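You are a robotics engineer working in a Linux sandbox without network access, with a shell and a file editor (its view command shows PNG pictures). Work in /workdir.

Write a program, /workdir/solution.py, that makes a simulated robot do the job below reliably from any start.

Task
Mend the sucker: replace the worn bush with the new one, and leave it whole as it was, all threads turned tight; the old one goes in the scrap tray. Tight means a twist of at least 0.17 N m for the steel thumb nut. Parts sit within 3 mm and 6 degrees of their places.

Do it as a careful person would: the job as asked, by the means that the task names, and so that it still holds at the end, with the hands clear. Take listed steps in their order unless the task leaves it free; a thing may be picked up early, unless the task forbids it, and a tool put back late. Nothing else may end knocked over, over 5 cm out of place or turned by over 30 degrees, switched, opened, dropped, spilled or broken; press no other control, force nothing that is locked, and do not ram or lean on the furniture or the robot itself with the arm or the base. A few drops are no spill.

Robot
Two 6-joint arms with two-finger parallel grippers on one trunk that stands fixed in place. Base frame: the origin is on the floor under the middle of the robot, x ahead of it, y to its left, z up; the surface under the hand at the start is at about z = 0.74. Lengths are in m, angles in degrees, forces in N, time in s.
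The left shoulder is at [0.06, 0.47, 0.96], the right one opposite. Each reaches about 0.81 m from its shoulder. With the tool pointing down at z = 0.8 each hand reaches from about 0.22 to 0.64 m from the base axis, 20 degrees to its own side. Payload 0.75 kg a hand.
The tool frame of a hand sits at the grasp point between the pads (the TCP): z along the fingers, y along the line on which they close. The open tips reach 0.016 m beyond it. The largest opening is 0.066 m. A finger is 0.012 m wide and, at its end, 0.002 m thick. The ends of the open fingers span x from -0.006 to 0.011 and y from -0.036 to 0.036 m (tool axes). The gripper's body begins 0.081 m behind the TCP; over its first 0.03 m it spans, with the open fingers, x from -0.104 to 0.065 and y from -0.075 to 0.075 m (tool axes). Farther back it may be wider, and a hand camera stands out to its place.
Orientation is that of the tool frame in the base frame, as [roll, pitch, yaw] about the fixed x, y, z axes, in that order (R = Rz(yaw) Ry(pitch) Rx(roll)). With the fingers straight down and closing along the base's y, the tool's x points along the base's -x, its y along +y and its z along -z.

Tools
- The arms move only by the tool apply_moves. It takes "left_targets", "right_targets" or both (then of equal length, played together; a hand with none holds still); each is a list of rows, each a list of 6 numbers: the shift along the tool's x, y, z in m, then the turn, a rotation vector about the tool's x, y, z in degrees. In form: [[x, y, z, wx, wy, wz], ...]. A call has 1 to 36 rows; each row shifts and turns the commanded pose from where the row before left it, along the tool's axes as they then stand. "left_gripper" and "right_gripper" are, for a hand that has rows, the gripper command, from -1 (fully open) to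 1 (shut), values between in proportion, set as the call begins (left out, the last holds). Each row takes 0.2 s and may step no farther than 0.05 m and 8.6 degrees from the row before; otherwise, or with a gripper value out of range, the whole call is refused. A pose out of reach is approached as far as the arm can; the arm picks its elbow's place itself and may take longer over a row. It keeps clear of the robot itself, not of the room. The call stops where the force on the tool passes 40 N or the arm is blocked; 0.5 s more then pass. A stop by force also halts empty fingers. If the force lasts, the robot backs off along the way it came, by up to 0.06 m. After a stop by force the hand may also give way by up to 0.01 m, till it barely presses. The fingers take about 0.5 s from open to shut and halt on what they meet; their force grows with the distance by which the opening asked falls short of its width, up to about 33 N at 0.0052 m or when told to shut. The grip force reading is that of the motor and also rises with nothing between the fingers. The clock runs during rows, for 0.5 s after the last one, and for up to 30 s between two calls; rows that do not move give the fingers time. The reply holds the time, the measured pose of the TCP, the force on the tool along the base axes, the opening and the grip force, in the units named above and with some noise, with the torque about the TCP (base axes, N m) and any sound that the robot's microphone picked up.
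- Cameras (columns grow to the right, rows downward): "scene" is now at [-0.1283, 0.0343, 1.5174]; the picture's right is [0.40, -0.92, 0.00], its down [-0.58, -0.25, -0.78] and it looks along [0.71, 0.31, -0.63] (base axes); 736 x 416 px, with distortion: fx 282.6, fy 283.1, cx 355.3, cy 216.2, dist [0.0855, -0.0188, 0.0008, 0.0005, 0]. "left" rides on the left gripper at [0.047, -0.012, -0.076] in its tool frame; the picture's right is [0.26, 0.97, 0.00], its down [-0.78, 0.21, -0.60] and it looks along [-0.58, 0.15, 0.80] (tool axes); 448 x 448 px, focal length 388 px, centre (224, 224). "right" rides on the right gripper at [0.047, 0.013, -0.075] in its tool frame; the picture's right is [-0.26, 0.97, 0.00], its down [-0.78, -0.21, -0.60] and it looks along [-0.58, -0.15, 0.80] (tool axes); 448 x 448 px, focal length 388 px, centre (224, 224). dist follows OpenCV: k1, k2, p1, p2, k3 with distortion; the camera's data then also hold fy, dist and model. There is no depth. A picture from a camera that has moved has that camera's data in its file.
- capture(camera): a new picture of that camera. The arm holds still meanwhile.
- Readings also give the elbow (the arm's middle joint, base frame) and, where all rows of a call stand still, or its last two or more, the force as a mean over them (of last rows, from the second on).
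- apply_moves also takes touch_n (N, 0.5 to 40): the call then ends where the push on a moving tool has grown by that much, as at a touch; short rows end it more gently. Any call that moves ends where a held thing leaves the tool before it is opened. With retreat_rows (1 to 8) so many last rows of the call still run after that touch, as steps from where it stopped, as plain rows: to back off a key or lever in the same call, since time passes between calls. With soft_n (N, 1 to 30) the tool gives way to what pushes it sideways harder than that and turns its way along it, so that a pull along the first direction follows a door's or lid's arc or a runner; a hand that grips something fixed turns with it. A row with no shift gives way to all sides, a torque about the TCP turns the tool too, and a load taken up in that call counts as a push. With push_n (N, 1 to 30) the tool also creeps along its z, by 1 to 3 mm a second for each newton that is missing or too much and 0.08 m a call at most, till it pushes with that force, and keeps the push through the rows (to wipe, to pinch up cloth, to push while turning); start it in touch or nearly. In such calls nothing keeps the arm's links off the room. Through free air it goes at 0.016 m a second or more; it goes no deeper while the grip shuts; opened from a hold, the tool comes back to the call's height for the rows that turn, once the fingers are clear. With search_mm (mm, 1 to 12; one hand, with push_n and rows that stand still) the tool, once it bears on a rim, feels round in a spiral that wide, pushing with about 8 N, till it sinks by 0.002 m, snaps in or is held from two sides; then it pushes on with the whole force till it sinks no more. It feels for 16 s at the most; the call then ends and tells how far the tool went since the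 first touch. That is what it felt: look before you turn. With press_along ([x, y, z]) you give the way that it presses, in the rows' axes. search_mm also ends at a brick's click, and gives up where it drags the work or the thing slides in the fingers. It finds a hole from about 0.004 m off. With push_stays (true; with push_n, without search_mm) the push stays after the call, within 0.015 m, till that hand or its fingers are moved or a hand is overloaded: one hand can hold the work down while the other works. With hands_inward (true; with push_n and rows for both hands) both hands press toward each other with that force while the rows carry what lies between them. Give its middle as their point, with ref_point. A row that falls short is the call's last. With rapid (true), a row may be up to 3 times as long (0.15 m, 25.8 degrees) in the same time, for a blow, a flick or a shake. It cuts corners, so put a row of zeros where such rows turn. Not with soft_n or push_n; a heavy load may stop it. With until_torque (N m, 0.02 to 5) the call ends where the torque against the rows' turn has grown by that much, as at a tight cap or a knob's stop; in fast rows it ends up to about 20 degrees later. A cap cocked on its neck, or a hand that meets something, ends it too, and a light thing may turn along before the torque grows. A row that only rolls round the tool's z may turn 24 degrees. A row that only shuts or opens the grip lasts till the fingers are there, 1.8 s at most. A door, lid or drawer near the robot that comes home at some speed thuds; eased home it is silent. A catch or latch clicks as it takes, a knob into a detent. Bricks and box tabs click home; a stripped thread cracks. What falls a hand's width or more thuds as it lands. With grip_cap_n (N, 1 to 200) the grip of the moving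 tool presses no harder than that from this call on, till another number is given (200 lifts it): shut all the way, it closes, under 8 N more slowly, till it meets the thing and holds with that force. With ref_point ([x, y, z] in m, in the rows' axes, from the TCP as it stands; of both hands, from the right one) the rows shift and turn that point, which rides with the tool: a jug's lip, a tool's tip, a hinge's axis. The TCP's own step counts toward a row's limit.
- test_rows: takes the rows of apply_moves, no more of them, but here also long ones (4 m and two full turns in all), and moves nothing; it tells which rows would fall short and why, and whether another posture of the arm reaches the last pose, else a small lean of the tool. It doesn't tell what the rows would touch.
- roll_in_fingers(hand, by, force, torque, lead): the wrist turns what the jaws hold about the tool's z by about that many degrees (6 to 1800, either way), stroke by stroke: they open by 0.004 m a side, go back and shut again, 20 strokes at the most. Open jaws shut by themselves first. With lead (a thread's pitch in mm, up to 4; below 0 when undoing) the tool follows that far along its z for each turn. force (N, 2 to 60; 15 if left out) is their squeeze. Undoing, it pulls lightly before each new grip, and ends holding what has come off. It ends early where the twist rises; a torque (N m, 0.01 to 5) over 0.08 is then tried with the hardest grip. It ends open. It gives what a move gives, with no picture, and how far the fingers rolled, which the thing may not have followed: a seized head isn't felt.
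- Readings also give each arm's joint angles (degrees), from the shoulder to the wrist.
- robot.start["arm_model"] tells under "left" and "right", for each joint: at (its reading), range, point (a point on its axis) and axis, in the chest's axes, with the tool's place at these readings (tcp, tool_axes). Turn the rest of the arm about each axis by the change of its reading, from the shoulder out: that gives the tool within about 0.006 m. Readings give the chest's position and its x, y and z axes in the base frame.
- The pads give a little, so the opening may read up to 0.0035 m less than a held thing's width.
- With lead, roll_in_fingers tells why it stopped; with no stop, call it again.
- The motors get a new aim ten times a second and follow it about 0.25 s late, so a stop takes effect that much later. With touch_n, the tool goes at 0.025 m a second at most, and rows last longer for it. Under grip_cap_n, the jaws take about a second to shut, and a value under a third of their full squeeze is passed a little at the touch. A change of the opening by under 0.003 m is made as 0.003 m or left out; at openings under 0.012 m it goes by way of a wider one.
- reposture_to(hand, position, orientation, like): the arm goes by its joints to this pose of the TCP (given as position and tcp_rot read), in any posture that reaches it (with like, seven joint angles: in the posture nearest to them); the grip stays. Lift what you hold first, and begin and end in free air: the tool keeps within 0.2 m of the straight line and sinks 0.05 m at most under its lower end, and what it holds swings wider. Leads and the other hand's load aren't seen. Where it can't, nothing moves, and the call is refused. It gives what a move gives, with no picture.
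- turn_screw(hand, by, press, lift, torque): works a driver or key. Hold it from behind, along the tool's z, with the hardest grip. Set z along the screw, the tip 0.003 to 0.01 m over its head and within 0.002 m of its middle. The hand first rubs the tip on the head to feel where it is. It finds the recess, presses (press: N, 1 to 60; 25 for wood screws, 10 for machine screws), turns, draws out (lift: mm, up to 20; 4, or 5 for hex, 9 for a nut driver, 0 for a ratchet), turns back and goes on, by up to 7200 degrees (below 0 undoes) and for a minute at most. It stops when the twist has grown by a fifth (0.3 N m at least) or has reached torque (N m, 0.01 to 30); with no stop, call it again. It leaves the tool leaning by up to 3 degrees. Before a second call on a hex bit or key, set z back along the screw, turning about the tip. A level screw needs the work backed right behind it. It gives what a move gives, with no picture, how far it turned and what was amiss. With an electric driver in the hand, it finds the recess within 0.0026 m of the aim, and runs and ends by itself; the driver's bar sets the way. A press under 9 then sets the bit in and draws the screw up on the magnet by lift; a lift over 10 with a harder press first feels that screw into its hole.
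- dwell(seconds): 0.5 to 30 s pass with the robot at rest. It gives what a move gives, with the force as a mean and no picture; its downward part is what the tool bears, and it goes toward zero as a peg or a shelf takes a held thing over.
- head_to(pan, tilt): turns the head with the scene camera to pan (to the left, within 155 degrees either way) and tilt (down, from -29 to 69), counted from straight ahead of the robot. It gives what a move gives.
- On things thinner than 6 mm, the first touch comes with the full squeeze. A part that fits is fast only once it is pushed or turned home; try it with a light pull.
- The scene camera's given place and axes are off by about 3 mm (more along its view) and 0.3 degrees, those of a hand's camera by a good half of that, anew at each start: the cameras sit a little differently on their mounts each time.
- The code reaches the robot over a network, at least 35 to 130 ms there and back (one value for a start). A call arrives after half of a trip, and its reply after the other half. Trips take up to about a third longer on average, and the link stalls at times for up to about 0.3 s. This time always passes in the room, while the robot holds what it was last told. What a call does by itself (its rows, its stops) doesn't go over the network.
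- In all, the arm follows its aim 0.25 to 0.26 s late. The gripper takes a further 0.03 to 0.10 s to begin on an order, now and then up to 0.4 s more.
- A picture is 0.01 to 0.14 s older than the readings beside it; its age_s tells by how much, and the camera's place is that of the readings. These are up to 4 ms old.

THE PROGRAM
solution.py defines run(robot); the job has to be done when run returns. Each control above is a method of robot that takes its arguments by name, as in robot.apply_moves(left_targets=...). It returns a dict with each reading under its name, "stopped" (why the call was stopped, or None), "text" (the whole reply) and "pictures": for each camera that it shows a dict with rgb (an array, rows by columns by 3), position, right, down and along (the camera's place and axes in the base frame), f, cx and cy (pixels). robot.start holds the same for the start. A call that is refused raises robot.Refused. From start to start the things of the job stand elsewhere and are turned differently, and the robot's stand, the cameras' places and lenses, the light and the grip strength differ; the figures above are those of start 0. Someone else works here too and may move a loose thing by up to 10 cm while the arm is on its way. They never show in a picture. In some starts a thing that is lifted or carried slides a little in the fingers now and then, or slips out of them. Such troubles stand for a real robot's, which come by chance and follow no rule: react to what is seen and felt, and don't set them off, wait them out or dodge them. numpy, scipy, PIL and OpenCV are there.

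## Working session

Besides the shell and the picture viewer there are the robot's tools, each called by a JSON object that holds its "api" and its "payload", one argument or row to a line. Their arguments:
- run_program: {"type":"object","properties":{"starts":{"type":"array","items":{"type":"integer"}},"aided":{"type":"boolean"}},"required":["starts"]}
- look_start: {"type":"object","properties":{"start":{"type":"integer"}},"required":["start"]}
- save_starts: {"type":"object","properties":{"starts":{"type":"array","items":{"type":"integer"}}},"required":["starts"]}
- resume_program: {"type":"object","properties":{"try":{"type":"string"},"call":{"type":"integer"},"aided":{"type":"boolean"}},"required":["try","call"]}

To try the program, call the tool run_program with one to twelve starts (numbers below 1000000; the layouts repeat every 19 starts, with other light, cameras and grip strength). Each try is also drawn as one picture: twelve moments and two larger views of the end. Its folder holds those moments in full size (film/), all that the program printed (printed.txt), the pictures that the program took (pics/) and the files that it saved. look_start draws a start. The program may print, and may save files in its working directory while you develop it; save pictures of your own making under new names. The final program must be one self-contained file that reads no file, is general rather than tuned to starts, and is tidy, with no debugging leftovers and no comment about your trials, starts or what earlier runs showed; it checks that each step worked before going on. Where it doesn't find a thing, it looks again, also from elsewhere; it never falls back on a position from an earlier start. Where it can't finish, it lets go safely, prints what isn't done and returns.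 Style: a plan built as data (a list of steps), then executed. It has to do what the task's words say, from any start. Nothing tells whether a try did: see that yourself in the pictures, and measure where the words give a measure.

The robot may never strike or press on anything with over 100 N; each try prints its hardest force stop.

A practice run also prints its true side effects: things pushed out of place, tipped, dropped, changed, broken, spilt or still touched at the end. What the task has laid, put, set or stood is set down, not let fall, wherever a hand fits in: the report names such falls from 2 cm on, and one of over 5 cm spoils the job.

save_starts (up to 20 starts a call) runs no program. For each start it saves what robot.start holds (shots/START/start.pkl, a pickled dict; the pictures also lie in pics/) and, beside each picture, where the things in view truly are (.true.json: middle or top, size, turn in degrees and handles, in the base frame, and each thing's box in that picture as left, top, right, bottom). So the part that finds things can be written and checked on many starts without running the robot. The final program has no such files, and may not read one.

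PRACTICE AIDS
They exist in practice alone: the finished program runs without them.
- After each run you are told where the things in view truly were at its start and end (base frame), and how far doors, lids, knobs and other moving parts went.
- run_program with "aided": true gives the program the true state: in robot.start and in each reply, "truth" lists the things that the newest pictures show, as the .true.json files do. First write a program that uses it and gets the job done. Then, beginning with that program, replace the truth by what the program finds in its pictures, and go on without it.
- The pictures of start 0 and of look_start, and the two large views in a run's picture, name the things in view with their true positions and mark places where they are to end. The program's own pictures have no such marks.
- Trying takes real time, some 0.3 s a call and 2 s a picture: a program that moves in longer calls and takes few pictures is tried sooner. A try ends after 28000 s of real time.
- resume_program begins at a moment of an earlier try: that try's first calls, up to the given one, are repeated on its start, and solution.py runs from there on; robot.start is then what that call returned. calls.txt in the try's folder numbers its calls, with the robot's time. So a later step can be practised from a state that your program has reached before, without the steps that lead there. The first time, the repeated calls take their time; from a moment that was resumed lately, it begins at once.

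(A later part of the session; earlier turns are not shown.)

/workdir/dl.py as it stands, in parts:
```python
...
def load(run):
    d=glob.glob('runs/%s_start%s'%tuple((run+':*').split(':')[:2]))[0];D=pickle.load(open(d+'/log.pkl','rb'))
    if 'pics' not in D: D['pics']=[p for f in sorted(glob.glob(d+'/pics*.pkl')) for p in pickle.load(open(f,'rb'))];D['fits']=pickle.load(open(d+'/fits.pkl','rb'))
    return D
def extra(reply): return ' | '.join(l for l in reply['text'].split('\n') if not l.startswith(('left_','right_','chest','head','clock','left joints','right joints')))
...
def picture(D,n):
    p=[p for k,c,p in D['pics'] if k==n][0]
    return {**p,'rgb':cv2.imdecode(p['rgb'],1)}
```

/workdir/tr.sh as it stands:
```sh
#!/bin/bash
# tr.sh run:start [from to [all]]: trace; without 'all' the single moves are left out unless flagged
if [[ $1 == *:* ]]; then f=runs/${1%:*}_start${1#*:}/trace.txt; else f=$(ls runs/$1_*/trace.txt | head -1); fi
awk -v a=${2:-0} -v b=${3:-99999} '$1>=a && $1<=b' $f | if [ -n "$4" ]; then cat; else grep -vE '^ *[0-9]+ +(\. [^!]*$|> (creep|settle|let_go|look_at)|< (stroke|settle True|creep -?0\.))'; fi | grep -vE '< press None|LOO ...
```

{"api": "run_program", "payload": {
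  "starts": [0,3,7,10,11,13,15,16,17,18],
  "aided": true
}}

```text
start 0: the program ran to its end; ended at 2800 s after 1271 calls; force stops 0; side effects: none; picture: runs/048_start0/film.png
truly, at the start (base frame, m): sucker piston middle [0.509, 0.255, 0.802], turned -45.0 degrees; new bush middle [0.333, 0.271, 0.755], turned 20.0 degrees; blue cover plate middle [0.509, 0.255, 0.804], turned -45.0 degrees; white spacer ring middle [0.509, 0.255, 0.832], turned -45.0 degrees; steel thumb nut middle [0.477, 0.286, 0.814], turned -45.0 degrees; steel thumb nut middle [0.541, 0.223, 0.814], turned -45.0 degrees; red sucker cup middle [0.509, 0.255, 0.847], turned -45.0 degrees; worn bush middle [0.509, 0.255, 0.793], turned -45.0 degrees; scrap tray top [0.516, -0.134, 0.744], turned -56.0 degrees; scrap tray middle [0.516, -0.134, 0.752], turned -56.0 degrees
truly, at the end (base frame, m): sucker piston middle [0.509, 0.254, 0.802], turned -37.0 degrees; new bush middle [0.51, 0.254, 0.793], turned 33.0 degrees; blue cover plate middle [0.51, 0.254, 0.804], turned -45.0 degrees; white spacer ring middle [0.509, 0.255, 0.832], turned -45.0 degrees; steel thumb nut middle [0.477, 0.286, 0.814], turned -128.0 degrees; steel thumb nut middle [0.541, 0.223, 0.814], turned -157.0 degrees; red sucker cup middle [0.509, 0.254, 0.847], turned -38.0 degrees; worn bush middle [0.519, -0.132, 0.759], turned -103.0 degrees; scrap tray top [0.516, -0.134, 0.744], turned -56.0 degrees; scrap tray middle [0.516, -0.134, 0.752], turned -56.0 degrees
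[29] take off cup: drop
[242] unscrew first nut: drop
[333] unscrew second nut: drop
[570] screw on second nut: drop
[957] snap on cup: the cup is nowhere to be seen
[1025] snap on cup: the cup is nowhere to be seen
[1139] snap on cup: the cup is nowhere to be seen
[1191] snap on cup: the cup is nowhere to be seen
The sucker is mended, and the worn bush is in the scrap tray.

calls 1271 pictures 248 real 3720 clock 2799.8

start 3: the program ran to its end; ended at 1544 s after 1135 calls; force stops 3, the hardest at 41 N; side effects: none; picture: runs/048_start3/film.png
truly, at the start (base frame, m): sucker piston middle [0.54, 0.12, 0.802], turned -90.0 degrees; new bush middle [0.574, 0.238, 0.755], turned -24.0 degrees; blue cover plate middle [0.54, 0.12, 0.804], turned -90.0 degrees; white spacer ring middle [0.54, 0.12, 0.832], turned -90.0 degrees; steel thumb nut middle [0.54, 0.165, 0.814], turned -90.0 degrees; steel thumb nut middle [0.54, 0.075, 0.814], turned -90.0 degrees; red sucker cup middle [0.54, 0.12, 0.847], turned -90.0 degrees; worn bush middle [0.54, 0.12, 0.793], turned -90.0 degrees; scrap tray top [0.27, -0.16, 0.744], turned -101.0 degrees; scrap tray middle [0.27, -0.16, 0.752], turned -101.0 degrees
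truly, at the end (base frame, m): sucker piston middle [0.54, 0.12, 0.802], turned -90.0 degrees; new bush middle [0.54, 0.12, 0.793], turned -72.0 degrees; blue cover plate middle [0.54, 0.119, 0.804], turned -90.0 degrees; white spacer ring middle [0.54, 0.12, 0.832], turned -100.0 degrees; steel thumb nut middle [0.54, 0.165, 0.814], turned -136.0 degrees; steel thumb nut middle [0.54, 0.075, 0.814], turned 17.0 degrees; red sucker cup middle [0.495, 0.306, 0.748], turned 51.0 degrees; worn bush middle [0.268, -0.161, 0.759], turned -104.0 degrees; scrap tray top [0.27, -0.16, 0.744], turned -101.0 degrees; scrap tray middle [0.27, -0.16, 0.752], turned -101.0 degrees
unscrew second nut: row 1 steps farther than a row can; nothing moved
[660] put on plate: drop
[1087] snap on cup: drop
[1100] snap on cup: the fingers missed the cup
[1110] snap on cup: the fingers missed the cup
[1120] snap on cup: the fingers missed the cup
[1130] snap on cup: the fingers missed the cup
Not done: snap on cup, stand clear

calls 1135 pictures 123 real 1593 clock 1543.8

start 7: the program ran to its end; ended at 1734 s after 1130 calls; force stops 0; side effects: none; picture: runs/048_start7/film.png
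truly, at the start (base frame, m): sucker piston middle [0.54, 0.17, 0.802], turned -90.0 degrees; blue cover plate middle [0.54, 0.17, 0.804], turned -90.0 degrees; white spacer ring middle [0.54, 0.17, 0.832], turned -90.0 degrees; steel thumb nut middle [0.54, 0.215, 0.814], turned -90.0 degrees; steel thumb nut middle [0.54, 0.125, 0.814], turned -90.0 degrees; red sucker cup middle [0.54, 0.17, 0.847], turned -90.0 degrees; worn bush middle [0.54, 0.17, 0.793], turned -90.0 degrees; scrap tray top [0.27, -0.11, 0.744], turned -101.0 degrees; scrap tray middle [0.27, -0.11, 0.752], turned -101.0 degrees
truly, at the end (base frame, m): sucker piston middle [0.54, 0.17, 0.802], turned -89.0 degrees; new bush middle [0.54, 0.17, 0.793], turned 37.0 degrees; blue cover plate middle [0.54, 0.17, 0.804], turned -90.0 degrees; white spacer ring middle [0.541, 0.17, 0.832], turned -84.0 degrees; steel thumb nut middle [0.54, 0.215, 0.814], turned -128.0 degrees; steel thumb nut middle [0.54, 0.125, 0.814], turned -63.0 degrees; red sucker cup middle [0.54, 0.17, 0.847], turned -87.0 degrees; worn bush middle [0.277, -0.108, 0.759], turned -118.0 degrees; scrap tray top [0.27, -0.11, 0.744], turned -101.0 degrees; scrap tray middle [0.27, -0.11, 0.752], turned -101.0 degrees
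[33] take off cup: drop
[248] unscrew first nut: drop
[392] unscrew second nut: drop
[505] put on new bush: drop
[628] screw on second nut: drop
[658] screw on second nut: something is in the way of the second nut
[1008] snap on cup: the fingers missed the cup
The sucker is mended, and the worn bush is in the scrap tray.

calls 1130 pictures 139 real 1955 clock 1733.8

start 10: the program ran to its end; ended at 1108 s after 710 calls; force stops 2, the hardest at 40 N; side effects: none; picture: runs/048_start10/film.png
truly, at the start (base frame, m): sucker piston middle [0.54, 0.17, 0.802], turned -90.0 degrees; new bush middle [0.644, 0.201, 0.755], turned 26.0 degrees; blue cover plate middle [0.54, 0.17, 0.804], turned -90.0 degrees; white spacer ring middle [0.54, 0.17, 0.832], turned -90.0 degrees; steel thumb nut middle [0.54, 0.215, 0.814], turned -90.0 degrees; steel thumb nut middle [0.54, 0.125, 0.814], turned -90.0 degrees; red sucker cup middle [0.54, 0.17, 0.847], turned -90.0 degrees; worn bush middle [0.54, 0.17, 0.793], turned -90.0 degrees; scrap tray top [0.27, -0.11, 0.744], turned -101.0 degrees; scrap tray middle [0.27, -0.11, 0.752], turned -101.0 degrees
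truly, at the end (base frame, m): sucker piston middle [0.54, 0.17, 0.803], turned -92.0 degrees; new bush middle [0.54, 0.169, 0.793], turned -166.0 degrees; blue cover plate middle [0.659, 0.25, 0.744], turned -91.0 degrees; white spacer ring middle [0.407, 0.179, 0.746], turned -99.0 degrees; steel thumb nut middle [0.363, 0.232, 0.746], turned -70.0 degrees; steel thumb nut middle [0.419, 0.304, 0.746], turned -13.0 degrees; red sucker cup middle [0.434, 0.24, 0.748], turned -89.0 degrees; worn bush middle [0.269, -0.11, 0.759], turned -114.0 degrees; scrap tray top [0.27, -0.11, 0.744], turned -101.0 degrees; scrap tray middle [0.27, -0.11, 0.752], turned -101.0 degrees
[358] unscrew second nut: the part has left the fingers
[385] unscrew second nut: drop
[406] take off plate: drop
[501] put on new bush: drop
put on new bush: row 1 steps farther than a row can; nothing moved
[562] put on new bush: the left hand has been forced off its way
[627] put on plate: drop
[655] put on plate: the left hand has been forced off its way
[672] put on plate: the left hand has been forced off its way
[690] put on plate: the left hand has been forced off its way
[706] put on plate: the left hand has been forced off its way
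Not done: put on plate, screw on second nut, screw on first nut, tighten second nut, tighten first nut, put on ring, snap on cup, stand clear

calls 710 pictures 95 real 1321 clock 1107.8

start 11: the program ran to its end; ended at 2263 s after 1160 calls; force stops 0; side effects: none; picture: runs/048_start11/film.png
truly, at the start (base frame, m): new bush middle [0.601, 0.119, 0.755], turned 163.0 degrees; blue cover plate middle [0.54, 0.17, 0.804], turned -90.0 degrees; steel thumb nut middle [0.54, 0.215, 0.814], turned -90.0 degrees; steel thumb nut middle [0.54, 0.125, 0.814], turned -90.0 degrees; red sucker cup middle [0.54, 0.17, 0.847], turned -90.0 degrees; scrap tray top [0.27, -0.11, 0.744], turned -101.0 degrees; scrap tray middle [0.27, -0.11, 0.752], turned -101.0 degrees
truly, at the end (base frame, m): sucker piston middle [0.54, 0.17, 0.802], turned -84.0 degrees; new bush middle [0.54, 0.17, 0.793], turned 13.0 degrees; blue cover plate middle [0.541, 0.169, 0.804], turned -90.0 degrees; white spacer ring middle [0.54, 0.17, 0.832], turned -91.0 degrees; steel thumb nut middle [0.54, 0.215, 0.814], turned -163.0 degrees; steel thumb nut middle [0.54, 0.125, 0.814], turned -94.0 degrees; red sucker cup middle [0.54, 0.17, 0.847], turned -86.0 degrees; worn bush middle [0.274, -0.108, 0.759], turned -119.0 degrees; scrap tray top [0.27, -0.11, 0.744], turned -101.0 degrees; scrap tray middle [0.27, -0.11, 0.752], turned -101.0 degrees
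[272] unscrew first nut: drop
[462] put on new bush: drop
[621] put on plate: drop
[861] screw on first nut: drop
The sucker is mended, and the worn bush is in the scrap tray.

calls 1160 pictures 152 real 3294 clock 2263.3

start 13: the program ran to its end; ended at 4076 s after 860 calls; force stops 3, the hardest at 54 N; side effects: lifter bush old was dropped, not set down; picture: runs/048_start13/film.png
truly, at the start (base frame, m): new bush middle [0.492, 0.171, 0.755], turned -142.0 degrees; blue cover plate middle [0.59, 0.22, 0.804], turned -90.0 degrees; steel thumb nut middle [0.59, 0.265, 0.814], turned -90.0 degrees; steel thumb nut middle [0.59, 0.175, 0.814], turned -90.0 degrees; red sucker cup middle [0.59, 0.22, 0.847], turned -90.0 degrees; worn bush middle [0.59, 0.22, 0.793], turned -90.0 degrees; scrap tray top [0.32, -0.06, 0.744], turned -101.0 degrees; scrap tray middle [0.32, -0.06, 0.752], turned -101.0 degrees
truly, at the end (base frame, m): sucker piston middle [0.59, 0.22, 0.803], turned -86.0 degrees; new bush middle [0.492, 0.171, 0.755], turned -142.0 degrees; blue cover plate middle [0.379, 0.365, 0.744], turned -17.0 degrees; white spacer ring middle [0.454, 0.274, 0.749], turned 41.0 degrees; steel thumb nut middle [0.495, 0.331, 0.746], turned -51.0 degrees; steel thumb nut middle [0.424, 0.223, 0.746], turned -80.0 degrees; red sucker cup middle [0.481, 0.258, 0.752], turned -9.0 degrees; scrap tray top [0.32, -0.06, 0.744], turned -101.0 degrees; scrap tray middle [0.32, -0.06, 0.752], turned -101.0 degrees
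[36] take off cup: drop
[61] take off ring: drop
[410] unscrew second nut: drop
[473] scrap worn bush: drop
[596] scrap worn bush: the left hand was stopped on its way
[646] scrap worn bush: the worn bush is nowhere to be seen
[808] scrap worn bush: the worn bush is nowhere to be seen
[856] scrap worn bush: the worn bush is nowhere to be seen
Not done: scrap worn bush, press piston, put on new bush, put on plate, screw on second nut, screw on first nut, tighten second nut, tighten first nut, put on ring, snap on cup, stand clear

calls 860 pictures 195 real 6658 clock 4076.0

start 15: the program ran to its end; ended at 971 s after 555 calls; force stops 0; side effects: none; picture: runs/048_start15/film.png
truly, at the start (base frame, m): sucker piston middle [0.54, 0.17, 0.802], turned -90.0 degrees; new bush middle [0.605, 0.106, 0.755], turned -56.0 degrees; blue cover plate middle [0.54, 0.17, 0.804], turned -90.0 degrees; white spacer ring middle [0.54, 0.17, 0.832], turned -90.0 degrees; steel thumb nut middle [0.54, 0.215, 0.814], turned -90.0 degrees; steel thumb nut middle [0.54, 0.125, 0.814], turned -90.0 degrees; red sucker cup middle [0.54, 0.17, 0.847], turned -90.0 degrees; worn bush middle [0.54, 0.17, 0.793], turned -90.0 degrees; scrap tray top [0.27, -0.11, 0.744], turned -101.0 degrees; scrap tray middle [0.27, -0.11, 0.752], turned -101.0 degrees
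truly, at the end (base frame, m): sucker piston middle [0.539, 0.17, 0.803], turned -92.0 degrees; new bush middle [0.605, 0.106, 0.755], turned -56.0 degrees; blue cover plate middle [0.406, 0.356, 0.744], turned -17.0 degrees; white spacer ring middle [0.263, 0.096, 0.749], turned -8.0 degrees; steel thumb nut middle [0.417, 0.194, 0.746], turned -72.0 degrees; steel thumb nut middle [0.361, 0.242, 0.746], turned -32.0 degrees; red sucker cup middle [0.433, 0.24, 0.748], turned -89.0 degrees; worn bush middle [0.292, 0.234, 0.755], turned -98.0 degrees; scrap tray top [0.27, -0.11, 0.744], turned -101.0 degrees; scrap tray middle [0.27, -0.11, 0.752], turned -101.0 degrees
[56] take off ring: drop
[253] unscrew first nut: drop
[449] scrap worn bush: drop
[522] scrap worn bush: the left hand has been forced off its way
[531] scrap worn bush: the left hand has been forced off its way
[540] scrap worn bush: the left hand has been forced off its way
[549] scrap worn bush: the left hand has been forced off its way
Not done: scrap worn bush, press piston, put on new bush, put on plate, screw on second nut, screw on first nut, tighten second nut, tighten first nut, put on ring, snap on cup, stand clear

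calls 555 pictures 60 real 1280 clock 971.1

start 16: the program ran to its end; ended at 4837 s after 1398 calls; force stops 2, the hardest at 40 N; side effects: none; picture: runs/048_start16/film.png
truly, at the start (base frame, m): sucker piston middle [0.54, 0.12, 0.802], turned -90.0 degrees; new bush middle [0.457, 0.131, 0.755], turned 26.0 degrees; blue cover plate middle [0.54, 0.12, 0.804], turned -90.0 degrees; white spacer ring middle [0.54, 0.12, 0.832], turned -90.0 degrees; steel thumb nut middle [0.54, 0.165, 0.814], turned -90.0 degrees; steel thumb nut middle [0.54, 0.075, 0.814], turned -90.0 degrees; red sucker cup middle [0.54, 0.12, 0.847], turned -90.0 degrees; worn bush middle [0.54, 0.12, 0.793], turned -90.0 degrees; scrap tray top [0.27, -0.16, 0.744], turned -101.0 degrees; scrap tray middle [0.27, -0.16, 0.752], turned -101.0 degrees
truly, at the end (base frame, m): sucker piston middle [0.539, 0.121, 0.803], turned -96.0 degrees; new bush middle [0.54, 0.121, 0.793], turned 36.0 degrees; blue cover plate middle [0.54, 0.12, 0.804], turned -90.0 degrees; white spacer ring middle [0.282, 0.297, 0.749], turned -56.0 degrees; steel thumb nut middle [0.54, 0.165, 0.814], turned -117.0 degrees; steel thumb nut middle [0.54, 0.075, 0.814], turned -110.0 degrees; red sucker cup middle [0.425, 0.216, 0.748], turned -88.0 degrees; worn bush middle [0.267, -0.16, 0.759], turned -5.0 degrees; scrap tray top [0.27, -0.16, 0.744], turned -101.0 degrees; scrap tray middle [0.27, -0.16, 0.752], turned -101.0 degrees
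[58] take off ring: drop
[424] unscrew second nut: drop
[491] scrap worn bush: drop
[572] scrap worn bush: the fingers could not be put round the worn bush
[847] put on new bush: the fingers could not be put round the new bush
[1140] screw on first nut: drop
[1349] put on ring: drop
[1373] put on ring: the left hand has been forced off its way
[1380] put on ring: the left hand has been forced off its way
[1387] put on ring: the left hand has been forced off its way
[1394] put on ring: the left hand has been forced off its way
Not done: put on ring, snap on cup, stand clear

calls 1398 pictures 233 real 6948 clock 4837.4

start 17: the program ran to its end; ended at 5465 s after 897 calls; force stops 0; side effects: lifter bush old is still touched; picture: runs/048_start17/film.png
truly, at the start (base frame, m): new bush middle [0.621, 0.075, 0.755], turned 72.0 degrees; blue cover plate middle [0.54, 0.17, 0.804], turned -90.0 degrees; steel thumb nut middle [0.54, 0.215, 0.814], turned -90.0 degrees; steel thumb nut middle [0.54, 0.125, 0.814], turned -90.0 degrees; red sucker cup middle [0.54, 0.17, 0.847], turned -90.0 degrees; scrap tray top [0.487, 0.043, 0.744], turned -56.0 degrees; scrap tray middle [0.487, 0.043, 0.752], turned -56.0 degrees
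truly, at the end (base frame, m): sucker piston middle [0.54, 0.174, 0.803], turned -83.0 degrees; new bush middle [0.621, 0.075, 0.755], turned 72.0 degrees; blue cover plate middle [0.333, 0.171, 0.744], turned -47.0 degrees; white spacer ring middle [0.433, 0.107, 0.746], turned 33.0 degrees; steel thumb nut middle [0.474, 0.197, 0.746], turned -56.0 degrees; steel thumb nut middle [0.614, 0.039, 0.746], turned 53.0 degrees; red sucker cup middle [0.432, 0.242, 0.748], turned -89.0 degrees; worn bush middle [0.38, 0.276, 0.757], turned -33.0 degrees; scrap tray top [0.487, 0.043, 0.744], turned -56.0 degrees; scrap tray middle [0.487, 0.043, 0.752], turned -56.0 degrees
[54] take off ring: drop
[251] unscrew first nut: drop
[386] unscrew second nut: the part has left the fingers
[452] scrap worn bush: drop
[616] scrap worn bush: the fingers could not be put round the worn bush
[735] scrap worn bush: the fingers could not be put round the worn bush
[869] scrap worn bush: the fingers could not be put round the worn bush
[891] scrap worn bush: something is in the way of the worn bush
the hand is not clear: something is in the way of the worn bush
Not done: scrap worn bush, press piston, put on new bush, put on plate, screw on second nut, screw on first nut, tighten second nut, tighten first nut, put on ring, snap on cup, stand clear

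calls 897 pictures 219 real 8208 clock 5464.8

start 18: the program ran to its end; ended at 1737 s after 1163 calls; force stops 4, the hardest at 56 N; side effects: lifter bush old was dropped, not set down; picture: runs/048_start18/film.png
truly, at the start (base frame, m): sucker piston middle [0.54, 0.17, 0.802], turned -90.0 degrees; new bush middle [0.609, 0.305, 0.755], turned 20.0 degrees; blue cover plate middle [0.54, 0.17, 0.804], turned -90.0 degrees; white spacer ring middle [0.54, 0.17, 0.832], turned -90.0 degrees; steel thumb nut middle [0.54, 0.215, 0.814], turned -90.0 degrees; steel thumb nut middle [0.54, 0.125, 0.814], turned -90.0 degrees; red sucker cup middle [0.54, 0.17, 0.847], turned -90.0 degrees; worn bush middle [0.54, 0.17, 0.793], turned -90.0 degrees; scrap tray top [0.27, -0.11, 0.744], turned -101.0 degrees; scrap tray middle [0.27, -0.11, 0.752], turned -101.0 degrees
truly, at the end (base frame, m): sucker piston middle [0.54, 0.17, 0.802], turned -88.0 degrees; new bush middle [0.54, 0.17, 0.793], turned -3.0 degrees; blue cover plate middle [0.54, 0.17, 0.804], turned -91.0 degrees; white spacer ring middle [0.54, 0.17, 0.832], turned -158.0 degrees; steel thumb nut middle [0.54, 0.215, 0.814], turned -143.0 degrees; steel thumb nut middle [0.54, 0.125, 0.814], turned -84.0 degrees; red sucker cup middle [0.54, 0.17, 0.847], turned -89.0 degrees; worn bush middle [0.277, -0.111, 0.759], turned -115.0 degrees; scrap tray top [0.27, -0.11, 0.744], turned -101.0 degrees; scrap tray middle [0.27, -0.11, 0.752], turned -101.0 degrees
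[55] take off ring: drop
[351] unscrew second nut: drop
[377] unscrew second nut: the fingers have come off the second nut
[420] take off plate: drop
[462] scrap worn bush: drop
[703] screw on first nut: drop
[885] put on ring: drop
[946] put on ring: the left hand was stopped on its way
[979] put on ring: the fingers missed the ring
The sucker is mended, and the worn bush is in the scrap tray.

calls 1163 pictures 155 real 1952 clock 1736.5
```

```bash
cd /workdir; ./tr.sh 048:15 449 523 | grep -v "< sight"| cut -c1-140 | head -60; ./tr.sh 048:15 519 522 all | cut -c1-150
```

```text
449 ! apply_moves HEARD thud, thud None None None clock 628.2
449 foot [66.9 -29.6 138.5] hd -46 lag [0.2 -0.5 -0.4 -0.2 0.6 0.3] eff -4.0 w 48.9 g 0 F [-15 11 -2] Tz -0.01 tw -0.03 !HEARD thud, thud 
449 STEP RAISED drop
449 > recover
452 > retrieve worn bush
452 > search worn bush
454 < scan worn bush False 0.44/271 foot [67 -29.7 0] mid [67 -29.7] tilt 0.0 | true [-34 -148] foot -11 tilt 134
456 < scan worn bush False 0.54/239 foot [67 -29.7 0] mid [67 -29.7] tilt 0.0 | true [-34 -148] foot -11 tilt 134
458 < scan worn bush False 0.35/267 foot [67 -29.7 0] mid [67 -29.7] tilt 0.0 | true [-34 -148] foot -11 tilt 134
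461 < scan worn bush False 0.57/283 foot [67 -29.7 0] mid [67 -29.7] tilt 0.0 | true [-34 -148] foot -11 tilt 134
463 < scan worn bush True REST -132 0.66/195 foot [-36.7 -150.5 -2] mid [-36.7 -150.4] tilt 0.2 | true [-34 -148] foot -11 tilt 134
463 ##### scrap worn bush
463 < stance (-69.81,12)
463 < stance (-69.81,12)
463 > reach_for worn bush 12
465 < scan worn bush True REST -132 0.66/205 foot [-36.2 -150.5 -0.9] mid [-36.6 -150.7] tilt 1.4 | true [-34 -148] foot -11 tilt 134
467 < locate worn bush True REST -132 0.55/259 foot [-36.4 -150.6 -0.3] mid [-36.8 -151] tilt 1.6 | true [-34 -148] foot -11 tilt 134
478 < see_held worn bush 0.56/215 moved [-0.6 -0.1 -0.2] [-1.2 -1.9 0.6] foot [-36.5 -149.4 21.1] tilt 1.8 | true [-34 -147] foot 11 tilt 13
478 > park
478 < free_spot @[-23.6 -240.8 0]
478 > set_down @[-23.6 -240.8 0]
478 < stance (-48.57,-35.00)
481 < see_held worn bush 0.51/216 moved [0 0 -0] [0.2 0.1 0.1] foot [-24 -241.3 8.9] tilt 0.4 | true [-20 -238] foot 1 tilt 58
487 < creep 1.72
491 < scan worn bush True REST -67 0.58/261 foot [-26.5 -243.9 -2.4] mid [-26.5 -243.8] tilt 0.1 | true [-23 -240] foot -11 tilt 67
491 > reach_for worn bush 12
494 < locate worn bush True REST -67 0.78/190 foot [-25.9 -243.6 -0.5] mid [-25.8 -243.4] tilt 0.6 | true [-23 -240] foot -11 tilt 67
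496 < locate worn bush True REST -67 0.73/204 foot [-25.4 -243.4 -0.8] mid [-25.3 -243.4] tilt 0.3 | true [-23 -240] foot -11 tilt 67
502 < see_held worn bush 0.71/185 moved [0.6 0 0] [0.5 0.7 1.7] foot [-24.6 -240.5 22.7] tilt 2.2 | true [-21 -238] foot 12 tilt 66
502 > park
502 < free_spot @[-68.5 -250.1 0]
502 > set_down @[-68.5 -250.1 0]
502 < stance (-44.49,-26.33)
505 < see_held worn bush 0.83/174 moved [0 0 0] [0.1 0 0] foot [-67.2 -250.5 9.5] tilt 0.7 | true [-65 -249] foot 9 tilt 1
512 < creep 3.64
516 < scan worn bush True 0.86/196 foot [-66.5 -249.9 -0.2] mid [-66.3 -249.9] tilt 0.5 | true [-64 -248] foot 0 tilt 0
516 > reach_for worn bush 12
519 < locate worn bush True 0.80/246 foot [-65.3 -248.7 -0.5] mid [-65.3 -248.7] tilt 0.4 | true [-64 -248] foot 0 tilt 0
521 < locate worn bush True 0.78/236 foot [-65.3 -249.1 -0] mid [-65.3 -249.1] tilt 0.1 | true [-64 -248] foot 0 tilt 0
522 < creep RAISED Trouble the left hand has been forced off its way
522 < reach_for RAISED Trouble the left hand has been forced off its way
522 STEP RAISED the left hand has been forced off its way
522 > recover
519 < sight 0.89/185 corr [0.6 -1.1 0.8] [-0.4 -0.4 -0.1]
519 < locate worn bush True 0.80/246 foot [-65.3 -248.7 -0.5] mid [-65.3 -248.7] tilt 0.4 | true [-64 -248] foot 0 tilt 0
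520 pads [-62.2 -248.4 31.6] hd -48 lag [0 -0.5 -0.7 -0.2 -0.4 0.1] eff -7.1 w 49.4 g 0 F [3 -1 4] Tz -0.1 tw -0.01 
521 < locate worn bush True 0.78/236 foot [-65.3 -249.1 -0] mid [-65.3 -249.1] tilt 0.1 | true [-64 -248] foot 0 tilt 0
521 > creep @[-65.6 -249.5 31.6] force=3 near=1
522 pads [-84.3 -270.1 44.7] hd -47 lag [-0.2 0.9 -0.8 0.3 -0.2 -0.2] eff 13.7 w 49.4 g 0 F [6 -7 -7] Tz 0.25 tw 0.12 
522 < creep RAISED Trouble the left hand has been forced off its way
522 < reach_for RAISED Trouble the left hand has been forced off its way
522 STEP RAISED the left hand has been forced off its way
522 > recover
```

```bash
cd /workdir && python3 - <<'E'
from dl import *
for run,a,b in (("048:15",520,522),("048:16",1371,1373),("048:10",652,655)):
  D=load(run)
  for n,name,kw,r in D['log']:
    if a<=n<=b and name!='capture': print(n,name,np.round(np.array(kw.get('left_targets',[[0]*6])).sum(0)*[1e3,1e3,1e3,1,1,1],1),r['left_position'],r['left_joint angles'],extra(r)[:250])
E
./tr.sh 048:10 627 655 | grep -v "< sight"| cut -c1-140 | head -30
```

```text
520 apply_moves [-28.5  19.6 120.2   0.    0.    0. ] [0.2893, 0.2276, 0.7852] [42.0, 26.7, 0.0, 112.0, -170.9, -57.3, 169.3] 
522 apply_moves [ 33.   -3.4 -11.4  -1.6  -0.9  -1.2] [0.2668, 0.2493, 0.7981] [42.5, 20.8, 0.0, 119.2, -172.0, -55.8, 171.6] 
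1372 apply_moves [16.2 -2.1 13.  -0.   0.  -0. ] [0.7299, 0.262, 0.7597] [17.5, 67.9, 0.0, 40.9, -1.6, 35.5, 0.1] stops so far: 2, the hardest at 40 N
652 apply_moves [-28.3  -3.6   2.5   1.7  -6.4  -0.8] [0.6354, 0.2578, 0.7864] [12.4, 66.7, 0.0, 34.3, 25.7, 76.1, -83.6] stops so far: 2, the hardest at 40 N
654 apply_moves [ 9.1 -3.1 17.1  0.  -0.   0. ] [0.6338, 0.2579, 0.7671] [12.4, 67.9, 0.0, 35.6, 26.0, 73.8, -84.8] stops so far: 2, the hardest at 40 N
627 < carry_to_pin RAISED Slip drop
627 STEP RAISED drop
627 > recover
630 > retrieve plate
632 < locate plate False 0.28/245 foot [0 0 75.6] mid [0 0] tilt 0.0 | true [-78 119] foot 0 tilt 0
634 < locate plate False 0.33/255 foot [0 0 75.6] mid [0 0] tilt 0.0 | true [-78 119] foot 0 tilt 0
634 > search plate
636 < scan plate True 0.84/257 foot [-78 120.2 -0.6] mid [-78 120.2] tilt 0.2 | true [-78 119] foot 0 tilt 0
636 ##### put_on plate
636 > carry_to_pin plate
636 < stance (-89.60,3)
636 > reach_for plate 3
638 < scan plate True 0.85/299 foot [-76.9 118.7 0] mid [-76.9 118.7] tilt 0.6 | true [-78 119] foot 0 tilt 0
640 < locate plate True 0.83/287 foot [-76.4 118.6 0.2] mid [-76.5 118.7] tilt 0.6 | true [-78 119] foot 0 tilt 0
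650 < creep 8.17
653 < locate plate True 0.82/204 foot [-76.9 118.4 0.4] mid [-77 118.5] tilt 0.5 | true [-78 119] foot 0 tilt 0
655 < locate plate True 0.80/188 foot [-76.9 118.3 0.3] mid [-77 118.3] tilt 0.7 | true [-78 119] foot 0 tilt 0
655 < creep RAISED Trouble the left hand has been forced off its way
655 < reach_for RAISED Trouble the left hand has been forced off its way
655 < carry_to_pin RAISED Trouble the left hand has been forced off its way
655 STEP RAISED the left hand has been forced off its way
655 > recover
```

```bash
cd /workdir && ./tr.sh 048:3 1088 1100 | grep -v "< sight"| cut -c1-140 | head -14; ./tr.sh 048:3 1097 1099 all | grep pads | cut -c1-120; ./tr.sh 048:7 1000 1010 all | grep -E "scan|locate|pads" | cut -c1-140;  ./tr.sh 048:0 29 40 | grep scan;  ./tr.sh 048:0 880 1271 | grep -E "scan cup|locate cup" | awk 'NR<6 || /True/' | head -14; python3 - <<'E'
from dl import *
D=load("048:3");ims=[picture(D,[k for k,c,p in D['pics'] if k<1100][-1])['rgb']]
D=load("048:0");ns=[k for k,c,p in D['pics'] if 900<k<930];print(ns)
ims+=[picture(D,n)['rgb'] for n in ns[-8:-6]]
cv2.imwrite('v/a.png', np.hstack(ims)[...,::-1])
E
```

```text
1090 > retrieve cup
1090 > search cup
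1092 < scan cup True REST -180 0.75/215 foot [-187.6 -47.9 -1.8] mid [-187.6 -47.9] tilt 0.0 | true [-132 -30] foot 17 tilt 1
1092 ##### snap_on cup
1092 > carry_to_pin cup
1092 < stance (-35.95,12)
1092 > reach_for cup 12
1094 < scan cup True REST -180 0.59/159 foot [-187.8 -49.7 1.5] mid [-187.6 -49.6] tilt 1.0 | true [-132 -30] foot 17 tilt 1
1096 < locate cup True REST -180 0.54/196 foot [-188.4 -50.4 1.7] mid [-188.2 -50.4] tilt 1.5 | true [-132 -30] foot 17 tilt 1
1100 < carry_to_pin RAISED Trouble the fingers missed the cup
1100 STEP RAISED the fingers missed the cup
1100 > recover
1097 pads [-188 -50.2 17] hd -21 lag [0.1 -0.9 -0.3 0.2 0.4 -0.3] eff -8.6 w 47.0 g 0 F [0 -1 6] Tz 0.06 tw 0.03 
1098 pads [-188.5 -50.9 13.5] hd -20 lag [0.1 -0.8 -0.3 0.2 0.5 -0.4] eff -7.8 w 47.0 g 0 F [-1 1 6] Tz -0.05 tw -0.05 
1099 pads [-188.8 -50.7 13.6] hd -20 lag [0.1 -0.8 -0.3 0.5 0.5 -0.2] eff -7.9 w 11.4 g 34 F [-1 0 3] Tz -0.05 tw -0.01 
1000 pads [-1.1 -2.2 112.8] hd -33 lag [-0.1 1.2 -0.1 0.1 0.2 0] eff 10.1 w 32.6 g 0 F [4 -2 -7] Tz 0.01 tw 0.01 
1001 < locate ring True 0.87/90 foot [0.5 0.3 85.7] mid [0.5 0.3] tilt 0.4 | true [1 0] foot 85 tilt 0
1002 pads [-28 -45.8 47.2] hd -18 lag [-0.2 -1.1 -0.3 0.3 0.5 -0.6] eff -10.3 w 46.9 g 0 F [2 -1 4] Tz 0.08 tw 0.02 
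1003 < scan cup True REST 66 0.45/192 foot [-25.1 -45.3 -0.2] mid [-25.5 -45.8] tilt 2.4 | true [-27 -49] foot -12 tilt 67
1004 pads [-26 -47.4 18.7] hd -18 lag [-0.1 -1.1 -0.1 0.3 0.6 -0.3] eff -9.6 w 46.9 g 0 F [-2 2 4] Tz 0.09 tw 0.04 
1005 < locate cup True REST 66 0.40/196 foot [-25.8 -49 2.9] mid [-25.6 -48.7] tilt 1.3 | true [-27 -49] foot -12 tilt 67
1006 pads [-26.5 -47.9 16.6] hd -18 lag [-0.2 -1 -0.3 0.4 0.5 -0.5] eff -9.1 w 46.9 g 0 F [3 -2 4] Tz 0.06 tw 0.03 
1007 pads [-21.9 -52.5 16.1] hd -18 lag [0.6 -1.1 0 0 0.4 0.3] eff -10.1 w 10.5 g 33 F [-6 4 6] Tz -0.03 tw -0.01 
1008 pads [-24.7 -49.2 15.9] hd -18 lag [0.1 -1.1 0.1 0.1 -0.2 -0.2] eff -9.8 w 47.3 g 0 F [-4 3 4] Tz 0.01 tw 0.01 
1010 pads [-24.9 -49.4 15.6] hd -18 lag [0 0 0 0.1 0.1 -0.1] eff 0.3 w 62.6 g 0 F [0 0 -3] Tz -0.03 tw -0.02 
34 < scan cup False 0.49/150 foot [-150.1 -15.4 0] mid [-150.1 -15.4] tilt 0.0 | true [-86 -117] foot 0 tilt 0
36 < scan cup True REST -180 0.59/150 foot [-81.3 -113.6 0.5] mid [-81.3 -113.6] tilt 0.1 | true [-86 -117] foot 0 tilt 0
885 < scan cup False REST -180 foot [-81.3 -113.6 0.5] mid [-81.3 -113.6] tilt 0.1 | true [-86 -117] foot 0 tilt 0
885 < scan cup False REST -180 0.59/100 foot [-81.3 -113.6 0.5] mid [-81.3 -113.6] tilt 0.1 | true [-86 -117] foot 0 tilt 0
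887 < scan cup False REST -180 0.39/197 foot [-81.3 -113.6 0.5] mid [-81.3 -113.6] tilt 0.1 | true [-86 -117] foot 0 tilt 0
889 < scan cup False REST -180 0.54/149 foot [-81.3 -113.6 0.5] mid [-81.3 -113.6] tilt 0.1 | true [-86 -117] foot 0 tilt 0
891 < scan cup True REST 66 0.41/198 foot [-96 -107.2 1.2] mid [-96 -107.2] tilt 0.3 | true [-86 -117] foot 0 tilt 0
910 < scan cup True REST 66 0.41/145 foot [-91.2 -122.2 1.6] mid [-91.2 -122.2] tilt 0.1 | true [-86 -117] foot 0 tilt 0
926 < scan cup True REST 66 0.40/197 foot [223.3 -216.3 3] mid [223.2 -216.1] tilt 0.7 | true [-86 -117] foot 0 tilt 0
968 < scan cup True REST -180 0.59/150 foot [-81.6 -113.6 0.4] mid [-81.6 -113.6] tilt 0.1 | true [-86 -117] foot 0 tilt 0
977 < scan cup True REST 66 0.45/198 foot [-93.7 -105 0.5] mid [-93.7 -105] tilt 0.2 | true [-86 -117] foot 0 tilt 0
994 < scan cup True REST 66 0.37/184 foot [-81.7 -11.7 -0] mid [-81.7 -11.7] tilt 0.1 | true [-86 -117] foot 0 tilt 0
1034 < scan cup True REST -180 0.52/152 foot [-81.9 -113.7 0.2] mid [-81.9 -113.7] tilt 0.1 | true [-86 -117] foot 0 tilt 0
1044 < scan cup True REST 66 0.43/197 foot [-93.5 -106.2 0] mid [-93.5 -106.1] tilt 0.1 | true [-86 -117] foot 0 tilt 0
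1063 < scan cup True REST -180 0.43/134 foot [48.9 -402.9 1] mid [48.9 -402.9] tilt 0.2 | true [-86 -117] foot 0 tilt 0
1092 < scan cup True REST 66 0.44/196 foot [-96.1 -123.6 -0.2] mid [-96.1 -123.7] tilt 0.1 | true [-86 -117] foot 0 tilt 0
[901, 903, 905, 908, 910, 912, 914, 917, 919, 921, 924, 926, 928]
```

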